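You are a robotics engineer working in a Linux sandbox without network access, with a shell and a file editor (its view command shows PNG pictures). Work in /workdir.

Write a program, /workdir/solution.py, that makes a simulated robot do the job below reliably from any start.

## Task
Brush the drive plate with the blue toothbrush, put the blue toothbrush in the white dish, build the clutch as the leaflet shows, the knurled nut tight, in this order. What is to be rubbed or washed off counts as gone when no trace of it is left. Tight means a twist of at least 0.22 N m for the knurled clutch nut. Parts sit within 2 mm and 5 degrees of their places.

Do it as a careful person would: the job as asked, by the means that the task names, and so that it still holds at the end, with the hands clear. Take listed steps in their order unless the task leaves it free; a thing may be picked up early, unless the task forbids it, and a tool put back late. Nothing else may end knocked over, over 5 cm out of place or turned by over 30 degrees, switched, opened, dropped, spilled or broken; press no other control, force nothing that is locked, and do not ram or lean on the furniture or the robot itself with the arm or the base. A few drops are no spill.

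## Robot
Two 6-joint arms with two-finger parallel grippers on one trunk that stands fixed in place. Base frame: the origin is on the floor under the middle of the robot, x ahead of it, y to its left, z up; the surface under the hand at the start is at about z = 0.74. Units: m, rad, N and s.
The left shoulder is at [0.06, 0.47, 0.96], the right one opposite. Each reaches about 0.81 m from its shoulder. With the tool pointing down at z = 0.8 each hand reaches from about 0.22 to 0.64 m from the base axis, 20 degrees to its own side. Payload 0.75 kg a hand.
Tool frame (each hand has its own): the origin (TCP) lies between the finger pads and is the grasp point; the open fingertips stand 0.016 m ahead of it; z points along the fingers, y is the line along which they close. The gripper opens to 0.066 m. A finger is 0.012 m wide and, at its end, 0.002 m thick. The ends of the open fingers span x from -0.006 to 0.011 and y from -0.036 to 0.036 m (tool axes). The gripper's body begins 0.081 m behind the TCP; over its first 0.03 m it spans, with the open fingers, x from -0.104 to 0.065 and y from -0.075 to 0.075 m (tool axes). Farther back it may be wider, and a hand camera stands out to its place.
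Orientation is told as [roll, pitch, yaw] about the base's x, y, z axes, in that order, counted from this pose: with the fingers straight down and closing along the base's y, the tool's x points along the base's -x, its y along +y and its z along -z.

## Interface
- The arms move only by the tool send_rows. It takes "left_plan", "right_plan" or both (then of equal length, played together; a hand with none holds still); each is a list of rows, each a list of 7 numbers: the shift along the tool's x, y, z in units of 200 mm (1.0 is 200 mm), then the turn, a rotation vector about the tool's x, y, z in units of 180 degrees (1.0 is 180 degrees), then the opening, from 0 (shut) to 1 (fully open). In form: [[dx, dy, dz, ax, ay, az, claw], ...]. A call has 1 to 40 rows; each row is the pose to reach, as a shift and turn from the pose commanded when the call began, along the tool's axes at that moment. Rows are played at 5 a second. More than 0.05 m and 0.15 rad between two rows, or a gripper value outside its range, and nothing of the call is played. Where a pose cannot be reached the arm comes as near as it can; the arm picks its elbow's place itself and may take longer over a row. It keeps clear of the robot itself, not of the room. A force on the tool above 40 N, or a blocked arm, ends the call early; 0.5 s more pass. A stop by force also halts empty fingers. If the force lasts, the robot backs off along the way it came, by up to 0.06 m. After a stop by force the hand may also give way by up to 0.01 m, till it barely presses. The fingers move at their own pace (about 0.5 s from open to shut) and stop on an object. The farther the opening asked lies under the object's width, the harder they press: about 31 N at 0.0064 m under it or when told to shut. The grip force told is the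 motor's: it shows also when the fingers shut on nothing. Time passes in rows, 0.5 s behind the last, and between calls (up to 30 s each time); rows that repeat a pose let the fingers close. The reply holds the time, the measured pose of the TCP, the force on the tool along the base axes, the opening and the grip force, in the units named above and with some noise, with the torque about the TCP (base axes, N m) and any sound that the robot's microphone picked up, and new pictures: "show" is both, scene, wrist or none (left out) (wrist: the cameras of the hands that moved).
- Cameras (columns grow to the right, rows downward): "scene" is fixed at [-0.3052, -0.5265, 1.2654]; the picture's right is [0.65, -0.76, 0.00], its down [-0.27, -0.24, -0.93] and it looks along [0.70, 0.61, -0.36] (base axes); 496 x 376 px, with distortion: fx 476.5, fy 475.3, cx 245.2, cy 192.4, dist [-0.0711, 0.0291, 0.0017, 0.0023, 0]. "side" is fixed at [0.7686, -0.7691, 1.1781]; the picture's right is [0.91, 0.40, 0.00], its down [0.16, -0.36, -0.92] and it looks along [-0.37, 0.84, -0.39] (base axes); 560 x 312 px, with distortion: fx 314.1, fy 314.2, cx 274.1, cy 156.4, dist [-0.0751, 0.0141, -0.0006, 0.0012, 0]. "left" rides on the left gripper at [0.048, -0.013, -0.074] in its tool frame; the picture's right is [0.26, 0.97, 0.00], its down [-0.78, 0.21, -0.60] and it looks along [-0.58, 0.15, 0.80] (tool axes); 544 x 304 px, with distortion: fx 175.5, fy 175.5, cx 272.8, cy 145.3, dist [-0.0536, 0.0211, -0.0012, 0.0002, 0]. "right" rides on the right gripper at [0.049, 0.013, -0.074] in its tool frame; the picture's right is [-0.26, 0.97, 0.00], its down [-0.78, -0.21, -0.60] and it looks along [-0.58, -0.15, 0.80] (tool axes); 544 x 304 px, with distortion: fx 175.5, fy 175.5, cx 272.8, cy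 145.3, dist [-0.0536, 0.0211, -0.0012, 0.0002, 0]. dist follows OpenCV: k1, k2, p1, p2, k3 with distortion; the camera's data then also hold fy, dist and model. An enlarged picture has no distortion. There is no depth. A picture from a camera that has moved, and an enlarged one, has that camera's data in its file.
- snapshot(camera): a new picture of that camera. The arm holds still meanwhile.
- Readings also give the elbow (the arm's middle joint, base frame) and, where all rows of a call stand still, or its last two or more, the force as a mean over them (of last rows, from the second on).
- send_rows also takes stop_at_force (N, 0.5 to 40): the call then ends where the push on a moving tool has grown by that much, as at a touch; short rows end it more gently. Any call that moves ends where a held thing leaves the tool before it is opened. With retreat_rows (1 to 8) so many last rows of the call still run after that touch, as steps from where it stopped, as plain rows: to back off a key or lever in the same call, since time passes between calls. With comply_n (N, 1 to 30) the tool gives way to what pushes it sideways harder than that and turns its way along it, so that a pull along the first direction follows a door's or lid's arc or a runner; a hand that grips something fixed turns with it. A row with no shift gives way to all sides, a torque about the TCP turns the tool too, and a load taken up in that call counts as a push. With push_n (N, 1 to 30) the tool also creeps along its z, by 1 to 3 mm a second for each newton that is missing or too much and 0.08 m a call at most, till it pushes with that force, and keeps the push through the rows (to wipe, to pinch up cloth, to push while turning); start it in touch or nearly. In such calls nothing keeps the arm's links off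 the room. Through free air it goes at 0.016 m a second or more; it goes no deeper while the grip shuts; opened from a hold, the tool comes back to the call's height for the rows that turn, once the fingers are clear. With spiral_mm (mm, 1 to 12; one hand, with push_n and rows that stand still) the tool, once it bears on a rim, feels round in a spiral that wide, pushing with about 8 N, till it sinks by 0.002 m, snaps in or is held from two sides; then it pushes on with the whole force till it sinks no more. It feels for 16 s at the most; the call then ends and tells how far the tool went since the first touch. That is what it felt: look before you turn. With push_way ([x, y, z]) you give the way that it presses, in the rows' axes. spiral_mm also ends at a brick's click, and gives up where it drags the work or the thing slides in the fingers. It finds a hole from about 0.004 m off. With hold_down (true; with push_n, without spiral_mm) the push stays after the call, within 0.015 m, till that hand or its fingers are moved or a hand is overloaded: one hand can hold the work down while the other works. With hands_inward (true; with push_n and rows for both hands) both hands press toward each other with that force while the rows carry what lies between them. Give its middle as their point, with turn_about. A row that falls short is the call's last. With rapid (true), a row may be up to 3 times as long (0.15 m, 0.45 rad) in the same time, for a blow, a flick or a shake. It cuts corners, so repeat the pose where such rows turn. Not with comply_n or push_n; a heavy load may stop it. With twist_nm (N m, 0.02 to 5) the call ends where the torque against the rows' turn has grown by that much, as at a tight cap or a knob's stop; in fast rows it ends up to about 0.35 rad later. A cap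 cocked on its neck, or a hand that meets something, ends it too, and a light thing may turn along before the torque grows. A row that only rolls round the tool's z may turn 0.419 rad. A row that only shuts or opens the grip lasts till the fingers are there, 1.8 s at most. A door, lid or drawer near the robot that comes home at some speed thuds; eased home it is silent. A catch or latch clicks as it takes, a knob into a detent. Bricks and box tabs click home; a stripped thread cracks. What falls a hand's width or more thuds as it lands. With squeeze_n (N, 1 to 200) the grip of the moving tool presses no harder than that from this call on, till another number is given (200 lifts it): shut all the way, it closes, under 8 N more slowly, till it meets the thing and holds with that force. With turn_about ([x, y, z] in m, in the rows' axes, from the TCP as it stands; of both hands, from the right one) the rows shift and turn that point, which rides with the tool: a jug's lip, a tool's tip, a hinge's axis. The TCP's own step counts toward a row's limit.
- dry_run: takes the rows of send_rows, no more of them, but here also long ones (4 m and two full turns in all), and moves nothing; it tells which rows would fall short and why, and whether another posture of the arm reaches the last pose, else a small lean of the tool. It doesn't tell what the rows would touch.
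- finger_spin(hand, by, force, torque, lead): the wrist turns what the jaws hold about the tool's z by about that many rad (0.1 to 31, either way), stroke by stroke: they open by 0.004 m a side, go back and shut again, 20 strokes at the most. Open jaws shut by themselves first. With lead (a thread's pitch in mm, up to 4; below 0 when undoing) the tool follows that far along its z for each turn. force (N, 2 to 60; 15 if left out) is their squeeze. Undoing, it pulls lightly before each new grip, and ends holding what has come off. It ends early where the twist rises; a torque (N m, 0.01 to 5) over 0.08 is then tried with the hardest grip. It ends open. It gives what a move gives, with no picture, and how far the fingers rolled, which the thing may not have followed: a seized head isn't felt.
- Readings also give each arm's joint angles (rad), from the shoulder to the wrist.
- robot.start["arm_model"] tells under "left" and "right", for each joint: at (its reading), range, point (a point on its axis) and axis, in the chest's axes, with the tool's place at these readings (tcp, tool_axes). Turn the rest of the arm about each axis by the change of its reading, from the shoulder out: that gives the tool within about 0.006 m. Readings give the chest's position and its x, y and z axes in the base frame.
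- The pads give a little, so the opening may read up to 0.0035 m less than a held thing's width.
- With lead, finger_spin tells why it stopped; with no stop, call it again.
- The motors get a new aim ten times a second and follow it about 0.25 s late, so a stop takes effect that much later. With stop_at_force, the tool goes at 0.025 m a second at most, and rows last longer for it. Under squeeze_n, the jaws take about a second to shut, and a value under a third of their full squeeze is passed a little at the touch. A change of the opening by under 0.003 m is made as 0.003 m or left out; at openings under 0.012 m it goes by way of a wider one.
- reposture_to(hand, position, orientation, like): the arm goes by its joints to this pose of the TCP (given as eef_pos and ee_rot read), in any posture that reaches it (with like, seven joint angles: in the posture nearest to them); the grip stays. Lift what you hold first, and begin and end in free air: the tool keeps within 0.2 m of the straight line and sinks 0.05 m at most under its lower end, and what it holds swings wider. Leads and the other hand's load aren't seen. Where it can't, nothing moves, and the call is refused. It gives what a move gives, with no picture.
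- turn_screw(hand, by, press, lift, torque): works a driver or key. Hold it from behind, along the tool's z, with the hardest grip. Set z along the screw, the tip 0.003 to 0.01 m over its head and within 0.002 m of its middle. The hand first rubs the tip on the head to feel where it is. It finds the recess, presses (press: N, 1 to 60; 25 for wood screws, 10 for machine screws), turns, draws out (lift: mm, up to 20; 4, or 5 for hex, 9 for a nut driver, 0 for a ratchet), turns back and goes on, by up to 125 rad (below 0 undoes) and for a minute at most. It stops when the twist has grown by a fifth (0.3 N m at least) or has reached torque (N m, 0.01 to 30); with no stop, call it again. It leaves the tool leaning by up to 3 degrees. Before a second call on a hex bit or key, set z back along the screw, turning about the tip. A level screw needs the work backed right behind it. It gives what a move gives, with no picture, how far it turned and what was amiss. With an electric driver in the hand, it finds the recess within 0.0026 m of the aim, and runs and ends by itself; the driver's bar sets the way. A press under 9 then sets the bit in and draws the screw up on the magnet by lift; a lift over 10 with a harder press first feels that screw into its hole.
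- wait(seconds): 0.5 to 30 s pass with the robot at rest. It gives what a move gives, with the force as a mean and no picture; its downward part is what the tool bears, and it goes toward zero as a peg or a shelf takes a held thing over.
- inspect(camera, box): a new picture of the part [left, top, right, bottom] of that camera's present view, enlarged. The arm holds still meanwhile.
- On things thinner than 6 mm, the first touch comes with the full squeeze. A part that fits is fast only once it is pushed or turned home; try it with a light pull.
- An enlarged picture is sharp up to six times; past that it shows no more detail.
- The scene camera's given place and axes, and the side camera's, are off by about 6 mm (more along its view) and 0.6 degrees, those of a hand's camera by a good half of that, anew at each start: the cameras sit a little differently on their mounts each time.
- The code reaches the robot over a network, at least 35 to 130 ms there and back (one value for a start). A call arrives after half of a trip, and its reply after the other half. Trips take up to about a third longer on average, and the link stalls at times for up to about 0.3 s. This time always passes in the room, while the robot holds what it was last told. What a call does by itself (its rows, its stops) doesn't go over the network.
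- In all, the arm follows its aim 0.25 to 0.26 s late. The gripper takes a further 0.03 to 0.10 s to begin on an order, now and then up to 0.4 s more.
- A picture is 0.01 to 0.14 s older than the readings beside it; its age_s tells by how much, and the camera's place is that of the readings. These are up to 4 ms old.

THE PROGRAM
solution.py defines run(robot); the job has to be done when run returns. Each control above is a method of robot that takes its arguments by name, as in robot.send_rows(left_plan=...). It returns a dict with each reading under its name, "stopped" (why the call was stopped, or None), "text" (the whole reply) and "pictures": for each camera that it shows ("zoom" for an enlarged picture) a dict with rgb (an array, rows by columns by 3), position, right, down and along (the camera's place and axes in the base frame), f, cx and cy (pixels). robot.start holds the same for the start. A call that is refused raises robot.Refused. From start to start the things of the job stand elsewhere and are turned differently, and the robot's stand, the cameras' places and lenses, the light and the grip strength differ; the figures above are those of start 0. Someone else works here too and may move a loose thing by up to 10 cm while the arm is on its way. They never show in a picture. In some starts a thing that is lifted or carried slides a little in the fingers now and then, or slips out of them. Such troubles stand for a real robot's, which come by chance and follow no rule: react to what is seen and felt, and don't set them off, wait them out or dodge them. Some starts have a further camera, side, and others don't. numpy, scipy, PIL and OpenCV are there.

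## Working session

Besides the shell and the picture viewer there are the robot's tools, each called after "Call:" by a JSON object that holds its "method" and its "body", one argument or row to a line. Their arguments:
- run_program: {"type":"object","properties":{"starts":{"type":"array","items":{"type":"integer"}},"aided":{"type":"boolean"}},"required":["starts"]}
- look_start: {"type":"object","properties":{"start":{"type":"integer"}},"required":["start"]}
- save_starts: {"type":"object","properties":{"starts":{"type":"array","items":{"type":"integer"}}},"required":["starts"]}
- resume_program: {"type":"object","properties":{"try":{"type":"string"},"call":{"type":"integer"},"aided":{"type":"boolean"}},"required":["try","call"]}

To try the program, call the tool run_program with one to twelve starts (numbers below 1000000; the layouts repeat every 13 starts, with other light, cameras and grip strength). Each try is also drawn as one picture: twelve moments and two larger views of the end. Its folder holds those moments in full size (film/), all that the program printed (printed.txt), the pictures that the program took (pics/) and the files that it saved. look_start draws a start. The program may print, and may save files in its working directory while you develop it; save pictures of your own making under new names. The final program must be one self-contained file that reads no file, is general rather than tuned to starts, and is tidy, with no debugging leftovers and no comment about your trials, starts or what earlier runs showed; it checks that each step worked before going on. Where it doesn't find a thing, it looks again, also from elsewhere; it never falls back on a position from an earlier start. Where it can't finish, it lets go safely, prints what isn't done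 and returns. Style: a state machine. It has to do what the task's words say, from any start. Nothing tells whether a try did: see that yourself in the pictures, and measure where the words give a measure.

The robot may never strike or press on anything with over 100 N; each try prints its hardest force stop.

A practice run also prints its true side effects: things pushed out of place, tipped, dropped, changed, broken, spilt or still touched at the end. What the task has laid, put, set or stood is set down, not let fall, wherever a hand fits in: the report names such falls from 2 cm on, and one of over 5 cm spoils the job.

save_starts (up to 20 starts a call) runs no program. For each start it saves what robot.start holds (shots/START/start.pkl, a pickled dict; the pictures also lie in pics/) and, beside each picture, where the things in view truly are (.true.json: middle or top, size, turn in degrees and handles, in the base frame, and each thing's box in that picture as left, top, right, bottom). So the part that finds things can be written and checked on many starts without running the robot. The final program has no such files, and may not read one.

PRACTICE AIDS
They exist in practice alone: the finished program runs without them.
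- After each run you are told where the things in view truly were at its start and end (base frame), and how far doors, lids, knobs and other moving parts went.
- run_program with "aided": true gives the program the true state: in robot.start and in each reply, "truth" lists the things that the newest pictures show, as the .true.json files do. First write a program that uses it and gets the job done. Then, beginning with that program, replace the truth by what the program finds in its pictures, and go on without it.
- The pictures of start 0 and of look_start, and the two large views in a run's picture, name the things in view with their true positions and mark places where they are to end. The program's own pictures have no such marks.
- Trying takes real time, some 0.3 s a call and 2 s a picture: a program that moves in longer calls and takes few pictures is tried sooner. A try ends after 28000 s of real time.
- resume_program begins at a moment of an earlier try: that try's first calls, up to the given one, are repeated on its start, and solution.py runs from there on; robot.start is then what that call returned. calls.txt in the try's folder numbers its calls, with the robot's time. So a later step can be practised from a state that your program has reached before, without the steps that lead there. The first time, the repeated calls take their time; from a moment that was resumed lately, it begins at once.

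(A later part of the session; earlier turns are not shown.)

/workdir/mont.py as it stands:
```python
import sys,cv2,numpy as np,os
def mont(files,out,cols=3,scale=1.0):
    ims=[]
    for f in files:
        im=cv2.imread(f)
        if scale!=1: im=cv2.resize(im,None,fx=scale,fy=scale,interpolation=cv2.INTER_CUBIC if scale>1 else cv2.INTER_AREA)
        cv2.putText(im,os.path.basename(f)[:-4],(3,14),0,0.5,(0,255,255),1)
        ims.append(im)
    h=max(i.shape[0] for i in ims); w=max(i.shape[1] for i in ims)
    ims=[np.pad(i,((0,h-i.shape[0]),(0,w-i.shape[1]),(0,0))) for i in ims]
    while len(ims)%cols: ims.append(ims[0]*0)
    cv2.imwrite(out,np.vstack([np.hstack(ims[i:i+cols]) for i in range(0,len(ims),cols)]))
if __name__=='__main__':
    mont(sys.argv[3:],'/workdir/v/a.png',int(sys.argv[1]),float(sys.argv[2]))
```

```bash
cd /workdir; cat runs/051_start305/out.txt | cut -c1-900; for s in 111 112; do echo "#### $s"; awk '/take_part.*spring/{f=1} f' runs/050_start$s/out.txt | grep -vE "^  [0-9]+ sight drive" | cut -c1-170 | tail -75; done
```

```text
2.96 times; it has an f, cx and cy of its own
[{'name': 'clutch spring', 'centre': [0.355, 0.419, 0.751], 'size': [0.012, 0.012, 0.022], 'yaw': -110.0, 'tilt': 0, 'foot_top_z': [0.74, 0.762]}, {'name': 'clutch spring', 'centre': [0.434, 0.131, 0.806], 'size': [0.012, 0.012, 0.022], 'yaw': 26.0, 'tilt': 0, 'foot_top_z': [0.795, 0.817]}, {'name': 'clutch spring', 'centre': [0.367, 0.595, 0.751], 'size': [0.012, 0.012, 0.022], 'yaw': 98.0, 'tilt': 0, 'foot_top_z': [0.74, 0.762]}, {'name': 'clutch spring', 'centre': [0.498, 0.095, 0.806], 'size': [0.012, 0.012, 0.022], 'yaw': 63.0, 'tilt': 0, 'foot_top_z': [0.795, 0.817]}, {'name': 'clutch spring', 'centre': [0.401, 0.343, 0.751], 'size': [0.012, 0.012, 0.022], 'yaw': 13.0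, 'tilt': 0, 'foot_top_z': [0.74, 0.762]}, {'name': 'clutch spring', 'centre': [0.437, 0.102, 0.809], 'size': [0.012, 0.012, 0.022], 'yaw': -161.0, 'tilt': 2, 'foot_top_z': [0.798, 0.821]}, {'name': 'clutch spring', 'c
taken
[{'name': 'clutch spring', 'centre': [0.434, 0.131, 0.806], 'size': [0.012, 0.012, 0.022], 'yaw': 26.0, 'tilt': 0, 'foot_top_z': [0.795, 0.817]}, {'name': 'clutch spring', 'centre': [0.401, 0.343, 0.751], 'size': [0.012, 0.012, 0.022], 'yaw': 13.0, 'tilt': 0, 'foot_top_z': [0.74, 0.762]}, {'name': 'clutch spring', 'centre': [0.437, 0.102, 0.809], 'size': [0.012, 0.012, 0.022], 'yaw': -161.0, 'tilt': 2, 'foot_top_z': [0.798, 0.821]}, {'name': 'clutch spring', 'centre': [0.508, 0.126, 0.806], 'size': [0.012, 0.012, 0.022], 'yaw': -64.0, 'tilt': 0, 'foot_top_z': [0.795, 0.817]}]
#### 111
== put_down t=1309 cpu 80 
  place False
  place False
  place False
  place False
  place False
  place False
Trouble: there is no room for the spring.
== recover t=1309 cpu 80 
  153 hold spring 0.86 44 [-0.  -0.7 -0.5  0.2  0.2  0. ] w10.2 wide 0.88 T(558,109,123) d[-4  1  0] y-176/-155 t90
== fit_part t=1311 cpu 80 spring
  place False
== put_down t=1311 cpu 80 
  place False
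  place False
  place False
  place False
  place False
  place False
Trouble: there is no room for the spring.
== recover t=1311 cpu 80 
  154 hold spring 0.86 44 [ 0.3 -1.1 -0.4 -0.2 -0.2  0.1] w10.2 wide 0.88 T(559,109,137) d[-5  1  0] y-176/175 t90
== fit_part t=1313 cpu 80 spring
  place False
== put_down t=1313 cpu 80 
  place False
  place False
  place False
  place False
  place False
  place False
Trouble: there is no room for the spring.
== recover t=1313 cpu 80 
  155 hold spring 0.92 47 [-0.1 -0.8 -0.1  0.1  0.5  0. ] w10.2 wide 0.92 T(560,108,153) d[-4  1  0] y-176/-173 t91
== fit_part t=1316 cpu 81 spring
  place False
== put_down t=1316 cpu 81 
  place False
  place False
  place False
  place False
  place False
  place False
Trouble: there is no room for the spring.
Traceback (most recent call last):
  File "solution.py", line 2283, in run
    state = state and state()
                      ~~~~~^^
  File "solution.py", line 2848, in g
    print('\n=='[name not in('rub','inspect_plate'):],name,'t=%.0f'%max(h.reply['time'] for h in s.hands),'cpu %.0f'%time.process_time(),s.step[0].name if name in('take_p
                                                                                                                                                                          
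  File "solution.py", line 2596, in fit_part
    self.put_down(hand)
    ~~~~~~~~~~~~~^^^^^^
  File "solution.py", line 2848, in g
    print('\n=='[name not in('rub','inspect_plate'):],name,'t=%.0f'%max(h.reply['time'] for h in s.hands),'cpu %.0f'%time.process_time(),s.step[0].name if name in('take_p
                                                                                                                                                                          
  File "solution.py", line 2239, in put_down
    raise Mishap(f"there is no room for the {hand.held.kind.name}")
<run_path>.Mishap: there is no room for the spring

During handling of the above exception, another exception occurred:

Traceback (most recent call last):
  File "solution.py", line 2869, in run
    try: j.run()
         ~~~~~^^
  File "solution.py", line 2286, in run
    self.note(trouble)
    ~~~~~~~~~^^^^^^^^^
  File "solution.py", line 2838, in note
    if TROUBLES[-6:].count(TROUBLES[-1])>=(2 if 'to be found' in TROUBLES[-1] else 5) and 'slipped' not in TROUBLES[-1]: raise KeyboardInterrupt
                                                                                                                         ^^^^^^^^^^^^^^^^^^^^^^^
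KeyboardInterrupt

#### 112
== put_down t=1273 cpu 101 
  place False
  place False
  place False
  place False
  place False
  place False
Trouble: there is no room for the spring.
== recover t=1273 cpu 101 
  165 hold spring 0.96 44 [-0.5 -1.4  0.1 -0.3 -0.  -0.1] w10.2 wide 0.98 T(518,83,135) d[ 1 -3  0] y144/30 t1
== fit_part t=1275 cpu 101 spring
  place t50 h-108 s0.570
== put_down t=1275 cpu 101 
  place False
  place False
  place False
  place False
  place False
  place False
Trouble: there is no room for the spring.
== recover t=1275 cpu 101 
  166 hold spring 0.98 45 [-0.4 -1.2  0.4 -0.3  0.1 -0. ] w10.2 wide 0.98 T(516,84,152) d[ 2 -3  0] y144/30 t2
== fit_part t=1277 cpu 101 spring
  place t50 h-108 s0.570
== put_down t=1277 cpu 102 
  place False
  place False
  place False
  place False
  place False
  place False
Trouble: there is no room for the spring.
== recover t=1277 cpu 102 
  167 hold spring 0.98 45 [-0.3 -1.3  0.6 -0.2  0.1 -0. ] w10.2 wide 1.00 T(516,84,152) d[ 2 -3  0] y144/30 t2
== fit_part t=1277 cpu 102 spring
  place t51 h-108 s0.570
== put_down t=1277 cpu 102 
  place False
  place False
  place False
  place False
  place False
  place False
Trouble: there is no room for the spring.
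Traceback (most recent call last):
  File "solution.py", line 2283, in run
    state = state and state()
                      ~~~~~^^
  File "solution.py", line 2848, in g
    print('\n=='[name not in('rub','inspect_plate'):],name,'t=%.0f'%max(h.reply['time'] for h in s.hands),'cpu %.0f'%time.process_time(),s.step[0].name if name in('take_p
                                                                                                                                                                          
  File "solution.py", line 2596, in fit_part
    self.put_down(hand)
    ~~~~~~~~~~~~~^^^^^^
  File "solution.py", line 2848, in g
    print('\n=='[name not in('rub','inspect_plate'):],name,'t=%.0f'%max(h.reply['time'] for h in s.hands),'cpu %.0f'%time.process_time(),s.step[0].name if name in('take_p
                                                                                                                                                                          
  File "solution.py", line 2239, in put_down
    raise Mishap(f"there is no room for the {hand.held.kind.name}")
<run_path>.Mishap: there is no room for the spring

During handling of the above exception, another exception occurred:

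Traceback (most recent call last):
  File "solution.py", line 2869, in run
    try: j.run()
         ~~~~~^^
  File "solution.py", line 2286, in run
    self.note(trouble)
    ~~~~~~~~~^^^^^^^^^
  File "solution.py", line 2838, in note
    if TROUBLES[-6:].count(TROUBLES[-1])>=(2 if 'to be found' in TROUBLES[-1] else 5) and 'slipped' not in TROUBLES[-1]: raise KeyboardInterrupt
                                                                                                                         ^^^^^^^^^^^^^^^^^^^^^^^
KeyboardInterrupt
```

```bash
cd /workdir && for s in 104 110 105; do echo "#### $s"; awk '/take_part.*spring/{f=1} f' runs/050_start$s/out.txt | grep -E "TOPPLE|Trouble|shiftplan|grip |cost|== (search|put_down)|END|sight spring.*T\(.*,6[3-5]\)" | cut -c1-170 | tail -60; done
```

```text
#### 104
  cost 1.3  grip left t25 h   4 s0.552 w10 
  cost 0.8  grip left t18 h   6 s0.564 w10 
  TOPPLE toward 82 t46 h   6 s0.445
  78 sight spring 0.28 20 [-7.7  2.1 -2.4  0.4  0.3 -0.1]  T(547,247,64) d[  3 -21   1] y28/0 t91
  80 sight spring 0.41 25 [-6.6  1.9 -2.5 -0.5 -1.  -0.1]  T(547,247,64) d[  5 -20   1] y28/0 t91
  82 sight spring 0.34 21 [-12.7  -0.5  -0.1  -0.2   0.2  -0.5]  T(547,247,64) d[ -1 -23   4] y28/-1 t91
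Trouble: the spring does not sit in its place.
  83 sight spring 0.86 94 [-0.  -9.1 20.6 36.  -0.  -0. ]  T(547,247,64) d[ 1 -1 -2] y28/138 t91
  cost 2.1  grip left t35 h -38 s0.447 w10 
  84 sight spring 0.95 104 [-0.   0.7 -0.5  0.   0.   0. ]  T(547,247,64) d[ 0 -2  0] y28/72 t91
  TOPPLE toward 116 t22 h  84 s0.487
  88 sight spring 0.48 27 [ 2.2 -0.  -2.6  0.   0.2 -0.2]  T(493,241,64) d[13 12  0] y140/-122 t91
  90 sight spring 0.45 26 [-7.1  8.5  1.8 -1.3 -0.2  0.7]  T(493,241,64) d[26 16  4] y140/-121 t91
  92 sight spring 0.51 36 [-4.8 14.5  1.5 -0.1  0.1  0.3]  T(493,241,64) d[29 11  4] y140/-121 t91
Trouble: the spring does not sit in its place.
  93 sight spring 0.86 94 [ -0.   12.6  28.7 -75.   -0.    0. ]  T(493,241,64) d[ 1 -2 -1] y140/175 t91
  cost 5.6== shift t=643 cpu 43 
  shiftplan left spring c inf False cpu 0
  shiftplan right spring c inf False cpu 0
  grip left t55 h  79 s0.486 w10 
  94 sight spring 0.56 61 [-0.  -0.7 -3.   0.   0.   0. ]  T(493,241,64) d[2 1 0] y140/129 t91
  TOPPLE toward 68 t29 h  63 s0.416
  98 sight spring 0.39 32 [-7.5  4.4  2.6  0.6 -2.6  0.6]  T(483,204,64) d[33 53  5] y-92/-134 t89
  100 sight spring 0.45 27 [ 3.5 -5.2 -3.6  0.9 -0.4 -0.2]  T(483,204,64) d[18 53 -1] y-92/-135 t89
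  102 sight spring 0.45 32 [-7.6 12.4  2.1 -0.6  0.5  0.3]  T(483,204,64) d[39 48  5] y-92/-135 t89
Trouble: the spring does not sit in its place.
  104 sight spring 0.57 50 [-5.3 10.8 11.2  3.   3.8  0.1]  T(483,204,64) d[35 47 14] y-92/-135 t89
== search t=711 cpu 47 
  107 sight spring 0.90 99 [ -0.   -6.9  -1.8 -27.   -0.    0. ]  T(483,204,64) d[ 1 -1  0] y-92/155 t89
  cost 3.1  grip left t35 h  27 s0.397 w10 
  108 sight spring 0.92 100 [-0.   0.1 -0.1  3.  -0.  -0. ]  T(483,204,64) d[ 1 -1  0] y-92/108 t89
Trouble: the spring does not go into its hole.
  cost 0.3  grip left t18 h   9 s0.529 w10 
  cost 0.1  grip left t10 h  -3 s0.520 w10 
  TOPPLE toward 85 t39 h   0 s0.490
  134 sight spring 0.49 34 [-7.1  5.9 -0.4  1.7  0.9  0.8]  T(492,240,64) d[-9  0  2] y-37/-45 t89
  136 sight spring 0.49 34 [-5.2  7.8 -1.1  0.6 -0.5  0.8]  T(492,240,64) d[-6  0  1] y-37/-44 t89
Trouble: the spring does not sit in its place.
  137 sight spring 0.85 93 [ -0.  -23.    5.2 -81.   -0.   -0. ]  T(492,240,64) d[ 2 -1 -2] y-37/79 t89
  cost 5.2== shift t=910 cpu 56 
  shiftplan left spring c inf False cpu 0
  shiftplan right spring c inf False cpu 0
  grip left t55 h  81 s0.490 w10 
  138 sight spring 0.32 35 [ 0. -1.  3. -3. -0. -0.]  T(492,240,64) d[-2 -2  0] y-37/121 t89
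Trouble: the spring is not where it was.
  cost 0.0  grip left t 0 h  -3 s0.483 w10 
  147 sight spring 0.88 96 [ 0.   0.3 -0.2  0.   0.   0. ]  T(492,240,64) d[1 0 0] y-37/156 t89
  cost 6.2== shift t=973 cpu 59 
  shiftplan left spring c inf False cpu 0
  shiftplan right spring c inf False cpu 0
  grip left t35 h  80 s0.483 w10 
  148 sight spring 0.66 72 [-0.  -0.3 -0.9  0.   0.   0. ]  T(492,240,64) d[1 1 0] y-37/-177 t89
  cost 0.7  grip left t 0 h  -4 s0.284 w10 
  cost 1.2  grip left t10 h-121 s0.271 w10 
  END [(489, 199, 66, 105.0, 180), (558, 225, 66, 119.0, 0), (484, 232, 66, 137.0, 0), (517, 182, 66, 56.0, 0), (540, 252, 66, -147.0, 0), (507, 255, 66, 45.0, 0), (548, 
#### 110
  cost 0.9  grip left t25 h -13 s0.556 w10 
  cost 0.1  grip left t10 h  -3 s0.521 w10 
  cost 0.0  grip left t 0 h  -7 s0.513 w10 
  TOPPLE toward -63 t40 h -11 s0.396
  90 sight spring 0.44 28 [-10.2   7.4  -6.1   0.5  -1.2   0.6]  T(428,147,64) d[-3 -2 -3] y6/-29 t90
  92 sight spring 0.40 35 [  4.2 -19.2   4.8  -2.3  -2.3  -1.9]  T(428,147,64) d[ -4 -32   8] y6/-32 t90
  94 sight spring 0.41 25 [  1.5 -25.8   0.6  -0.5   0.4  -2.3]  T(428,147,64) d[ -9 -36   4] y6/-32 t90
Trouble: the spring does not sit in its place.
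  95 sight spring 0.89 98 [-0.  -1.  16.1 39.  -0.   0. ]  T(428,147,64) d[-3  1 -2] y6/-96 t90
  cost 2.6  grip left t35 h -40 s0.401 w10 
  96 sight spring 0.94 103 [-0.  -0.3  0.1  0.   0.   0. ]  T(428,147,64) d[-3  2  0] y6/152 t90
Trouble: the spring does not go into its hole.
  TOPPLE toward 98 t17 h  81 s0.472
  104 sight spring 0.29 18 [ 6.7 -1.3 -0.3  0.6  0.2 -0.7]  T(443,141,64) d[ 3 12  3] y121/-133 t90
  106 sight spring 0.42 30 [-11.6  -2.4  -0.    1.2  -1.1   1.2]  T(443,141,64) d[14 26  4] y121/-131 t90
  108 sight spring 0.46 42 [-10.4   8.9   2.2  -0.6  -0.2   0.9]  T(443,141,64) d[23 18  6] y121/-131 t90
Trouble: the spring does not sit in its place.
  109 sight spring 0.89 97 [ -0.   10.1   6.7 -69.    0.    0. ]  T(443,141,64) d[-2  1 -2] y121/-102 t90
  cost 2.0  grip left t35 h  72 s0.477 w10 
  110 sight spring 0.80 87 [-0.  -1.2 -0.5 -3.  -0.   0. ]  T(443,141,64) d[-3  3  0] y121/-132 t90
Trouble: the spring does not go into its hole.
  cost 0.0  grip left t 0 h  -9 s0.471 w10 
  TOPPLE toward 83 t39 h  -6 s0.573
  128 sight spring 0.47 33 [ -6.8 -10.9   2.4   1.5   1.2  -1.2]  T(439,110,64) d[-13   9   5] y-157/14 t91
  130 sight spring 0.36 27 [-11.9   7.5  -1.6  -0.3  -0.2  -0.5]  T(439,110,64) d[-22  27   1] y-157/14 t91
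Trouble: the spring does not sit in its place.
  131 sight spring 0.88 96 [ -0.   16.3 -17.9  24.   -0.    0. ]  T(439,110,64) d[-3  1 -2] y-157/-118 t91
  cost 8.6== shift t=942 cpu 53 
  shiftplan left spring c inf False cpu 0
  shiftplan right spring c inf False cpu 0
  grip left t40 h -23 s0.397 w10 
  132 sight spring 0.88 97 [-0.  -0.2  1.1  0.   0.   0. ]  T(439,110,64) d[-4  3  0] y-157/163 t91
  TOPPLE toward -90 t24 h -89 s0.445
  136 sight spring 0.31 24 [-10.6 -13.2   4.2  -0.1   1.6  -1.2]  T(440,150,64) d[-10 -34   7] y164/44 t90
  138 sight spring 0.42 26 [-1.5  7.7 -4.9 -1.2  0.2 -0.1]  T(440,150,64) d[-18 -14  -2] y164/45 t90
  140 sight spring 0.44 29 [-6.1 10.2 -1.7 -0.3 -1.1 -0.5]  T(440,150,64) d[-22 -15   1] y164/45 t90
Trouble: the spring does not sit in its place.
  cost 1.0  grip left t11 h   9 s0.478 w10 
  cost 0.2  grip left t 0 h  -9 s0.361 w10 
  cost 0.5  grip left t 0 h  -8 s0.328 w10 
  cost 1.0  grip left t10 h-125 s0.314 w10 
  END [(468, 83, 66, -35.0, 0), (434, 131, 66, 78.0, 0), (489, 154, 66, 38.0, 0), (499, 95, 66, 64.0, 0), (439, 99, 66, -1.0, 0), (443, 159, 64, 166.0, 90), (508, 127, 66
#### 105
  cost 1.4  grip left t30 h   0 s0.562 w10 
  TOPPLE toward -117 t41 h   9 s0.580
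  84 sight spring 0.38 35 [ -6.8 -10.4   4.7  -1.3   0.3  -1. ]  T(602,95,64) d[-24 -27   7] y-53/14 t91
  86 sight spring 0.45 29 [-8.2  7.4 -3.6 -1.8  1.  -0.2]  T(602,95,64) d[-30 -10  -2] y-53/15 t91
  88 sight spring 0.48 28 [-17.  -20.8   3.4  -3.3  -1.8  -2. ]  T(602,95,64) d[-32 -39   5] y-53/13 t91
Trouble: the spring does not sit in its place.
  89 sight spring 0.92 101 [ -0.  -34.   -1.6 -75.   -0.    0. ]  T(602,95,64) d[ 1 -3 -3] y-53/114 t91
  cost inf== shift t=806 cpu 61 
  shiftplan left spring c 13.2 ('(490,371) lean 90', 't 0 h  14 s0.448') cpu 2
  shiftplan right spring c inf False cpu 0
  90 sight spring 0.89 97 [0.  0.  0.5 0.  0.  0. ]  T(602,95,64) d[-1 -3  0] y-53/25 t91
  shiftplan left spring c 13.2 ('(490,371) lean 90', 't 0 h  14 s0.448') cpu 1
  grip left t30 h -17 s0.563 w22 
  91 sight spring 0.49 53 [ 0.  -1.  -0.3 -3.   0.  -0. ]  T(602,95,64) d[-1 -2  0] y-53/26 t91
Trouble: the spring is not where it was.
  92 sight spring 0.89 97 [-0.  -0.6 -0.1  0.   0.   0. ]  T(602,95,64) d[-1 -2  0] y-53/78 t91
  cost inf== shift t=821 cpu 66 
  shiftplan left spring c 15.1 ('(490,371) lean 90', 't 0 h  14 s0.448') cpu 2
  shiftplan right spring c inf False cpu 0
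  93 sight spring 0.89 98 [-0.   0.4 -0.4  0.   0.   0. ]  T(602,95,64) d[-1 -2  0] y-53/74 t91
  shiftplan left spring c 15.2 ('(490,371) lean 90', 't 0 h  14 s0.448') cpu 1
  grip left t30 h -17 s0.563 w22 
  94 sight spring 0.49 53 [ 0.  -0.1  0.5  0.   0.   0. ]  T(602,95,64) d[-1 -2  0] y-53/76 t91
Trouble: the spring is not where it was.
  95 sight spring 0.90 98 [0.  0.3 0.2 0.  0.  0. ]  T(602,95,64) d[-1 -2  0] y-53/31 t91
  cost inf== shift t=833 cpu 70 
  shiftplan left spring c 17.2 ('(490,371) lean 90', 't 0 h  14 s0.448') cpu 2
  shiftplan right spring c inf False cpu 0
  96 sight spring 0.89 98 [-0.   0.1 -0.4  0.   0.   0. ]  T(602,95,64) d[ 0 -2  0] y-53/105 t91
  shiftplan left spring c 17.2 ('(490,371) lean 90', 't 0 h  14 s0.448') cpu 1
  grip left t30 h -17 s0.564 w22 
  97 sight spring 0.49 53 [-0.  -0.6  0.3  0.   0.   0. ]  T(602,95,64) d[-1 -2  0] y-53/85 t91
Trouble: the spring is not where it was.
  98 sight spring 0.90 98 [ 0.  -0.4  0.5  0.   0.   0. ]  T(602,95,64) d[-1 -2  0] y-53/65 t91
  cost inf== shift t=846 cpu 75 
  shiftplan left spring c 19.2 ('(490,371) lean 90', 't 0 h  14 s0.448') cpu 2
  shiftplan right spring c inf False cpu 0
  99 sight spring 0.89 97 [ 0.  -0.1  0.1  0.   0.   0. ]  T(602,95,64) d[-1 -2  0] y-53/16 t91
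  shiftplan left spring c 19.2 ('(490,371) lean 90', 't 0 h  14 s0.448') cpu 1
  grip left t30 h -17 s0.563 w22 
  100 sight spring 0.49 53 [-0.   0.3 -0.   3.  -0.  -0. ]  T(602,95,64) d[-1 -2  0] y-53/-147 t91
Trouble: the spring is not where it was.
  101 sight spring 0.90 98 [-0.  -0.1  0.1  0.   0.   0. ]  T(602,95,64) d[-1 -2  0] y-53/69 t91
  cost inf== shift t=858 cpu 79 
  shiftplan left spring c 21.2 ('(490,371) lean 90', 't 0 h  14 s0.448') cpu 2
  shiftplan right spring c inf False cpu 0
  102 sight spring 0.89 97 [ 0.   0.1 -0.   0.   0.   0. ]  T(602,95,64) d[-1 -2  0] y-53/75 t91
  shiftplan left spring c 21.2 ('(490,371) lean 90', 't 0 h  14 s0.448') cpu 1
  grip left t30 h -17 s0.563 w22 
  103 sight spring 0.47 51 [-0.  -0.2 -0.3  0.   0.   0. ]  T(602,95,64) d[-1 -2  0] y-53/117 t91
Trouble: the spring is not where it was.
```

```bash
cd /workdir && grep -n -A14 "^  140 sight" runs/050_start110/out.txt | cut -c1-170; echo ======; grep -B9 "does not go into" runs/050_start1*/out.txt | grep -vE "sight drive" | cut -d/ -f2- | cut -c1-150 | head -90; echo ====; awk '/take_part.*spring/{f=1} f' runs/050_start111/out.txt | grep -vE "^  [0-9]+ sight drive" | grep -B32 -m1 "no room" | cut -c1-170
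```

```text
276:  140 sight spring 0.44 29 [-6.1 10.2 -1.7 -0.3 -1.1 -0.5]  T(440,150,64) d[-22 -15   1] y164/45 t90
277-Trouble: the spring does not sit in its place.
278-== recover t=1002 cpu 55 
279-== take_part t=1004 cpu 55 spring
280-  141 sight spring 0.74 54 [42.  -4.1  2.7 -0.2 -2.7  1.6]  T(455,154,66) d[8 5 3] y93/47 t0
281-  cost 1.0  grip left t11 h   9 s0.478 w10 
282-  142 sight spring 0.92 48 [-9.8  7.3 -2.8  0.8  0.  -0.9]  T(455,154,66) d[-4  3  0] y93/46 t0
283-  take [-0.1 -0.4 -0.5] [ 0.5 -0.3  2.1] w25.7
284-  closed [ 0.2  0.  -0.7] [ 0.2 -0.8  5.6] w10.2
285-  143 hold spring 0.91 47 [ 0.2 -0.1 -0.1  0.2 -0.1 -0.1] w10.2 wide 0.91 T(454,156,101) d[-4  2  0] y93/46 t3
286-== fit_part t=1020 cpu 56 spring
287-  place t10 h  -2 s0.471
288-  144 hold spring 0.92 48 [-0.4  0.5  0.4  0.5 -0.1  0. ] w10.2 wide 0.92 T(434,129,90) d[-5  2  0] y78/30 t0
289-  145 hold spring 0.98 51 [-0.7  0.   0.1 -0.2  0.1  0. ] w10.2 wide 0.98 T(432,131,73) d[-4  1  0] y78/30 t0
290-  146 sight drive plate 0.69 82 [ 0.5 -0.9 -0.  -0.   0.1 -0.5]  T(470,120,69) d[-4  2  0] y-89/-88 t0
======
050_start104/out.txt-  109 hold spring 0.78 38 [-0.4 -0.7 -0.2 -0.2 -0.3  0.1] w10.4 wide 0.80 T(483,206,98) d[1 0 0] y-98/-92 t90
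050_start104/out.txt-== fit_part t=738 cpu 49 spring
050_start104/out.txt-  place t55 h  84 s0.540
050_start104/out.txt-  110 hold spring 0.98 48 [-0.2  0.5 -0.3  0.3  0.1  0.1] w10.4 wide 0.98 T(506,257,82) d[ 0 -2  0] y46/-120 t1
050_start104/out.txt-  111 hold spring 0.90 44 [-0.4  0.1 -0.1  0.1  0.  -0.1] w10.4 wide 0.92 T(507,258,73) d[ 0 -2  0] y46/-120 t1
050_start104/out.txt-  peck [ 2.  -1.   0.7] [0. 0. 0.] [0. 0. 0.] [-2.9  1.2  6.6] w10.4
050_start104/out.txt-  peck [-1.1  0.1 -2.7] [0. 0. 0.] [-1.   0.5  0. ] [-5.7  1.5  3.1] w10.4
050_start104/out.txt-  settle [-0.  -0.2  1.7] [-7.5  0.7  4.8] w10.4
050_start104/out.txt:Trouble: the spring does not go into its hole.
--
050_start110/out.txt-  peck [-0.5 -0.8  3.4] [-0.2  0.   0. ] [-1.3  0.9  0. ] [-5.   4.2 10.6] w10.2
050_start110/out.txt-  peck [0.3 0.5 2.9] [-0.2  0.2  0. ] [-1.1  1.4  0. ] [-7.1  5.1 10.6] w10.2
050_start110/out.txt-  peck [-0.5  0.2  2.9] [-0.6  0.2  0. ] [-1.4  1.2  0. ] [-6.9  4.4  9.9] w10.2
050_start110/out.txt-  peck [0.5 0.3 3.1] [ 0.2 -0.6  0. ] [-1.5  1.2  0. ] [-8.2  4.9 10.5] w10.2
050_start110/out.txt-  peck [-1.1 -0.   2.8] [-1.   0.6  0. ] [-1.5  0.8  0. ] [-7.7  5.1 11. ] w10.2
050_start110/out.txt-  peck [0.2 1.  0.9] [ 0.6 -1.   0. ] [-1.5  1.1  0. ] [-8.1  5.4 10.3] w10.2
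050_start110/out.txt-  peck [-0.8 -0.7  2.9] [ 0.6 -1.   0. ] [-1.3  0.1  0. ] [-11.5   6.9  13.6] w10.2
050_start110/out.txt-  peck [0.9 0.5 1. ] [ 0.6 -1.   0. ] [-0.5 -0.1  0. ] [-7.8  6.2 10.3] w10.2
050_start110/out.txt-  peck [ 0.4 -2.5  3.3] [ 0.6 -1.   0. ] [-0.7 -0.8  0. ] [-9.2  5.9 12.8] w10.2
050_start110/out.txt:Trouble: the spring does not go into its hole.
--
050_start110/out.txt-  closed [ 1.3 -0.4 -0.6] [ 0.6 -1.5  5.6] w10.2
050_start110/out.txt-  111 hold spring 0.96 48 [-0.7 -0.3  0.3 -0.6 -1.   0.4] w10.2 wide 0.96 T(442,141,98) d[-3  2  0] y122/-129 t88
050_start110/out.txt-== fit_part t=813 cpu 48 spring
050_start110/out.txt-  place t54 h  82 s0.550
050_start110/out.txt-  112 hold spring 0.94 47 [-0.8  0.1 -0.   0.2  0.2  0.1] w10.2 wide 0.94 T(457,154,86) d[-3  2  0] y92/-135 t0
050_start110/out.txt-  113 hold spring 0.92 46 [-1.2  0.1 -0.1  0.1  0.2  0.1] w10.2 wide 0.94 T(456,157,73) d[-3  2 -1] y92/-135 t0
050_start110/out.txt-  peck [-0.2 -0.6 -2.6] [0. 0. 0.] [0. 0. 0.] [-6.6  3.   4.5] w10.2
050_start110/out.txt-  settle [-0.1 -0.7  1.5] [-7.3  3.9  6.1] w10.2
050_start110/out.txt:Trouble: the spring does not go into its hole.
--
050_start112/out.txt-  closed [ 0.9 -0.6 -0.5] [-4.3  1.9  4.3] w10.2
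050_start112/out.txt-  151 hold spring 0.87 39 [-0.8 -0.5  0.6  0.3  0.1 -0.1] w10.2 wide 0.89 T(483,336,43) d[ 2 -3  0] y-6/116 t90
050_start112/out.txt-== fit_part t=1193 cpu 99 spring
050_start112/out.txt-  place t50 h-108 s0.569
050_start112/out.txt-  152 hold spring 1.00 44 [-0.1 -1.2  0.1 -0.2  0.2 -0.1] w10.2 wide 1.00 T(520,82,87) d[ 1 -3  0] y145/30 t0
050_start112/out.txt-  153 hold spring 1.00 46 [-0.8 -1.5  0.3 -0.3  0.1 -0. ] w10.2 wide 1.00 T(518,83,72) d[ 1 -4  0] y145/30 t0
050_start112/out.txt-  peck [ 1.9  0.1 -2.4] [0. 0. 0.] [0. 0. 0.] [-4.8  5.9  3.6] w10.2
050_start112/out.txt-  settle [2.  0.1 1.8] [-2.4  4.6  3.7] w10.2
050_start112/out.txt:Trouble: the spring does not go into its hole.
050_start112/out.txt-== recover t=1222 cpu 99 
050_start112/out.txt-  155 hold spring 0.98 45 [-0.2 -1.5 -0.2 -0.  -0.2 -0.1] w10.2 wide 0.98 T(519,81,105) d[ 2 -3 -1] y145/30 t1
050_start112/out.txt-== fit_part t=1224 cpu 99 spring
050_start112/out.txt-  place t50 h-108 s0.569
050_start112/out.txt-  156 hold spring 0.98 44 [-0.3 -1.6  0.1 -0.5  0.1 -0.1] w10.2 wide 0.98 T(517,83,85) d[ 2 -3  1] y145/30 t0
050_start112/out.txt-  157 hold spring 1.00 46 [-0.8 -1.4 -0.  -0.2  0.1 -0.1] w10.2 wide 1.00 T(517,82,70) d[ 2 -3  0] y145/30 t1
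050_start112/out.txt-  peck [ 0.6  0.7 -2.7] [0. 0. 0.] [0. 0. 0.] [-6.   8.   2.6] w10.2
050_start112/out.txt-  settle [1.  0.4 1.5] [-4.9  6.2  4.9] w10.2
050_start112/out.txt:Trouble: the spring does not go into its hole.
050_start112/out.txt-== recover t=1249 cpu 100 
050_start112/out.txt-  159 hold spring 0.96 44 [-0.5 -1.5  0.2  0.  -0.2 -0.1] w10.2 wide 0.96 T(519,82,109) d[ 2 -3  0] y144/30 t1
050_start112/out.txt-== fit_part t=1252 cpu 100 spring
050_start112/out.txt-  place t50 h-108 s0.569
050_start112/out.txt-  160 hold spring 0.98 44 [-0.6 -1.1  0.3 -0.3  0.  -0.1] w10.2 wide 0.98 T(518,82,87) d[ 1 -3  0] y144/30 t1
050_start112/out.txt-  161 hold spring 0.98 45 [-0.6 -1.2  0.5 -0.1  0.  -0. ] w10.2 wide 0.98 T(519,82,73) d[ 2 -3  1] y144/30 t1
050_start112/out.txt-  peck [-0.3 -0.1 -2.5] [0. 0. 0.] [0. 0. 0.] [-4.2  6.3  3. ] w10.2
050_start112/out.txt-  settle [-0.1 -0.2  1.6] [-3.7  6.2  2.7] w10.2
050_start112/out.txt:Trouble: the spring does not go into its hole.
====
  take [-0.1  0.5  0.2] [-2.1  0.7  3.5] w19.5
  closed [0.4 0.7 0.2] [-3.5  1.4  5.4] w10.5
  141 hold spring 0.81 38 [-0.4 -0.2 -1.1  0.5 -0.6  0.2] w10.5 wide 0.81 T(549,137,94) d[-4  1  0] y24/118 t90
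== fit_part t=1244 cpu 76 spring
  place t49 h 124 s0.526
  142 hold spring 0.98 43 [ 0.1 -0.5 -0.7  0.5  0.9  0. ] w10.5 wide 0.98 T(557,126,82) d[-6  2  0] y-163/-90 t1
  TOPPLE toward -94 t16 h 126 s0.587
== check_seat t=1273 cpu 77 
  144 sight spring 0.38 22 [14.2  0.1 -0.1 -1.  -0.6 -1.1]  T(559,108,64) d[-6  5  2] y-178/-91 t90
  146 sight spring 0.41 24 [-2.7 -6.6 -1.8 -0.3 -0.9 -0.1]  T(540,152,66) d[  7 -22  -1] y-132/-91 t0
  148 sight spring 0.51 35 [11.5 -4.4 -0.3  1.   1.1 -1. ]  T(559,108,64) d[-11   8   2] y-178/-92 t90
Trouble: the spring does not sit in its place.
== recover t=1284 cpu 78 
== take_part t=1286 cpu 78 spring
  149 sight spring 0.90 99 [-0.  10.4 -6.2 51.  -0.   0. ]  T(559,108,64) d[-3  1 -3] y-178/-88 t90
  cost 9.0== shift t=1291 cpu 79 
  shiftplan left spring c inf False cpu 1
  shiftplan right spring c inf False cpu 0
  grip left t35 h -51 s0.544 w10 
  150 sight spring 0.95 104 [-0.   0.1 -1.7  0.   0.   0. ]  T(559,108,64) d[-5  0  0] y-178/111 t90
  take [0.5 1.3 0.3] [-1.3  0.9  3.5] w20.8
  closed [1.1 0.4 0.5] [-5.7  3.5  4.3] w10.5
  151 hold spring 0.90 46 [-2.3 -1.4  0.4 -0.6  1.4  0.2] w10.2 wide 0.90 T(560,107,95) d[-5  1  0] y-176/-85 t89
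== fit_part t=1307 cpu 80 spring
  place False
== put_down t=1307 cpu 80 
  place False
  place False
  place False
  place False
  place False
  place False
Trouble: there is no room for the spring.
```

```bash
cd /workdir && awk '/take_part.*spring/{f=1} f' runs/050_start112/out.txt | grep -vE "^  [0-9]+ sight drive|place False" | grep -B75 -m1 "no room" | cut -c1-150; python3 mont.py 3 1 runs/050_start110/d14[0-3]_*.jpg runs/050_start105/d09[01]_*.jpg
```

```text
  130 hold spring 0.95 49 [-0.4  0.4  0.2  0.2  0.2  0. ] w10.2 wide 0.92 T(489,97,73) d[ 2 -1  0] y19/-105 t0
  peck [ 2.  -1.8 -0.3] [0. 0. 0.] [0. 0. 0.] [ 1.  -1.2 11.7] w10.2
  peck [-1.  -0.3 -2.7] [0. 0. 0.] [-1.   0.9  0. ] [ 0.9 -1.5  3.6] w10.2
  settle [-0.3 -0.8  0.8] [-5.9  4.6  3.6] w10.2
== check_seat t=1051 cpu 87 
  133 sight spring 0.97 66 [ 0.3 -0.6  1.1 -0.7  0.4 -0. ]  T(489,97,66) d[ 1 -2  1] y19/-105 t0
== take_part t=1051 cpu 88 spring
  134 sight spring 0.93 75 [-0.2  0.8 -0.4  0.  -0.   0.1]  T(419,440,11) d[ 4 -1  0] y6/0 t0
  cost 1.0  grip left t18 h  95 s0.374 w10 
  135 sight spring 0.98 89 [-0.3 -0.2 -0.1  0.  -0.1 -0. ]  T(419,440,11) d[ 3 -1  0] y6/0 t0
  take [-1.4  0.4 -0.5] [0.6 0.4 1.7] w25.8
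  closed [-2.1 -0.1 -1.6] [-1.3 -0.2  0.6] w10.2
  136 hold spring 0.96 52 [-0.8 -0.8  0.2 -0.1 -0.4 -0. ] w10.2 wide 0.96 T(419,440,48) d[ 3 -1  0] y12/0 t1
== fit_part t=1073 cpu 88 spring
  place t18 h  26 s0.551
  137 hold spring 0.98 53 [-0.4 -0.1 -0.2 -0.3  0.1  0.1] w10.2 wide 0.98 T(521,85,85) d[ 2 -2  0] y-92/-104 t1
  TOPPLE toward -74 t55 h  33 s0.491
== check_seat t=1101 cpu 89 
  139 sight spring 0.52 26 [-23.4   7.3  -1.6  -1.8  -1.8   2.1]  T(498,78,64) d[35 22  1] y-77/-103 t90
  141 sight spring 0.42 26 [-1.7 -7.3 -2.5  0.7 -1.5 -0.1]  T(498,78,64) d[15  5  0] y-77/-105 t90
  143 sight spring 0.53 35 [ -0.1 -13.3  -2.5  -0.9  -1.4  -0.4]  T(498,78,64) d[9 5 0] y-77/-105 t90
Trouble: the spring does not sit in its place.
== recover t=1114 cpu 90 
== take_part t=1115 cpu 90 spring
  144 sight spring 0.89 97 [  0.    1.2   2.4 -51.    0.    0. ]  T(498,78,64) d[ 3 -4 -6] y-77/-132 t90
  cost inf== shift t=1121 cpu 91 
  shiftplan left spring c 13.3 ('(490,351) lean 90', 't 3 h  17 s0.442') cpu 3
  shiftplan right spring c inf False cpu 0
  145 sight spring 0.92 101 [ 0.  -0.4 -0.3 -3.   0.   0. ]  T(498,78,64) d[ 2 -3 -1] y-77/-131 t90
  shiftplan left spring c 13.3 ('(490,351) lean 90', 't 3 h  17 s0.442') cpu 2
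  grip left t18 h -35 s0.543 w22 
  146 sight spring 0.74 81 [ 0.  -0.1  0.3  0.   0.   0. ]  T(498,78,64) d[ 2 -3 -1] y-77/-124 t90
  take [ 1.4  2.3 -0.1] [-3.6  3.8  3.6] w30.9
  take [-0.4 -1.  -0.2] [-2.6  1.9  3.3] w30.9
  closed [-0.7 -2.2 -0.2] [-1.9  2.2  3.5] w20.7
  147 hold spring 0.35 7 [-1.1  1.5 -0.6 -0.2 -0.2 -3.1] w20.7 wide 0.25 T(497,80,97) d[ 2 -3 -1] y-78/107 t89
  148 hold spring 0.20 4 [-1.6 -0.5 -0.  -0.1  0.3 -1. ] w20.7 wide 0.56 T(485,341,25) d[ 3 -1  1] y-1/-180 t88
  set [ 0.6 -2.  -0.4] [ 0.6 -0.3  3.7] w20.7
== take_part t=1168 cpu 97 spring
  149 sight spring 0.90 99 [ 1.  -3.9  3.6  8.7  2.3 -0. ]  T(481,336,6) d[ 4 -1  0] y-6/171 t90
  cost 3.3  grip left t40 h 100 s0.488 w10 
  150 sight spring 0.97 106 [-0.  -1.2  0.7 -3.   0.   0. ]  T(481,336,6) d[ 3 -2  0] y-6/-51 t90
  take [-0.1 -0.4 -0.4] [-5.5  2.9  3.2] w26.9
  closed [ 0.9 -0.6 -0.5] [-4.3  1.9  4.3] w10.2
  151 hold spring 0.87 39 [-0.8 -0.5  0.6  0.3  0.1 -0.1] w10.2 wide 0.89 T(483,336,43) d[ 2 -3  0] y-6/116 t90
== fit_part t=1193 cpu 99 spring
  place t50 h-108 s0.569
  152 hold spring 1.00 44 [-0.1 -1.2  0.1 -0.2  0.2 -0.1] w10.2 wide 1.00 T(520,82,87) d[ 1 -3  0] y145/30 t0
  153 hold spring 1.00 46 [-0.8 -1.5  0.3 -0.3  0.1 -0. ] w10.2 wide 1.00 T(518,83,72) d[ 1 -4  0] y145/30 t0
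  peck [ 1.9  0.1 -2.4] [0. 0. 0.] [0. 0. 0.] [-4.8  5.9  3.6] w10.2
  settle [2.  0.1 1.8] [-2.4  4.6  3.7] w10.2
Trouble: the spring does not go into its hole.
== recover t=1222 cpu 99 
  155 hold spring 0.98 45 [-0.2 -1.5 -0.2 -0.  -0.2 -0.1] w10.2 wide 0.98 T(519,81,105) d[ 2 -3 -1] y145/30 t1
== fit_part t=1224 cpu 99 spring
  place t50 h-108 s0.569
  156 hold spring 0.98 44 [-0.3 -1.6  0.1 -0.5  0.1 -0.1] w10.2 wide 0.98 T(517,83,85) d[ 2 -3  1] y145/30 t0
  157 hold spring 1.00 46 [-0.8 -1.4 -0.  -0.2  0.1 -0.1] w10.2 wide 1.00 T(517,82,70) d[ 2 -3  0] y145/30 t1
  peck [ 0.6  0.7 -2.7] [0. 0. 0.] [0. 0. 0.] [-6.   8.   2.6] w10.2
  settle [1.  0.4 1.5] [-4.9  6.2  4.9] w10.2
Trouble: the spring does not go into its hole.
== recover t=1249 cpu 100 
  159 hold spring 0.96 44 [-0.5 -1.5  0.2  0.  -0.2 -0.1] w10.2 wide 0.96 T(519,82,109) d[ 2 -3  0] y144/30 t1
== fit_part t=1252 cpu 100 spring
  place t50 h-108 s0.569
  160 hold spring 0.98 44 [-0.6 -1.1  0.3 -0.3  0.  -0.1] w10.2 wide 0.98 T(518,82,87) d[ 1 -3  0] y144/30 t1
  161 hold spring 0.98 45 [-0.6 -1.2  0.5 -0.1  0.  -0. ] w10.2 wide 0.98 T(519,82,73) d[ 2 -3  1] y144/30 t1
  peck [-0.3 -0.1 -2.5] [0. 0. 0.] [0. 0. 0.] [-4.2  6.3  3. ] w10.2
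  settle [-0.1 -0.2  1.6] [-3.7  6.2  2.7] w10.2
Trouble: the spring does not go into its hole.
== recover t=1269 cpu 101 
  163 hold spring 1.00 46 [-0.1 -1.8 -0.1 -0.2 -0.2 -0.1] w10.2 wide 1.00 T(519,82,102) d[ 2 -4  0] y144/30 t1
== fit_part t=1271 cpu 101 spring
  place t51 h-109 s0.570
== put_down t=1271 cpu 101 
Trouble: there is no room for the spring.
```

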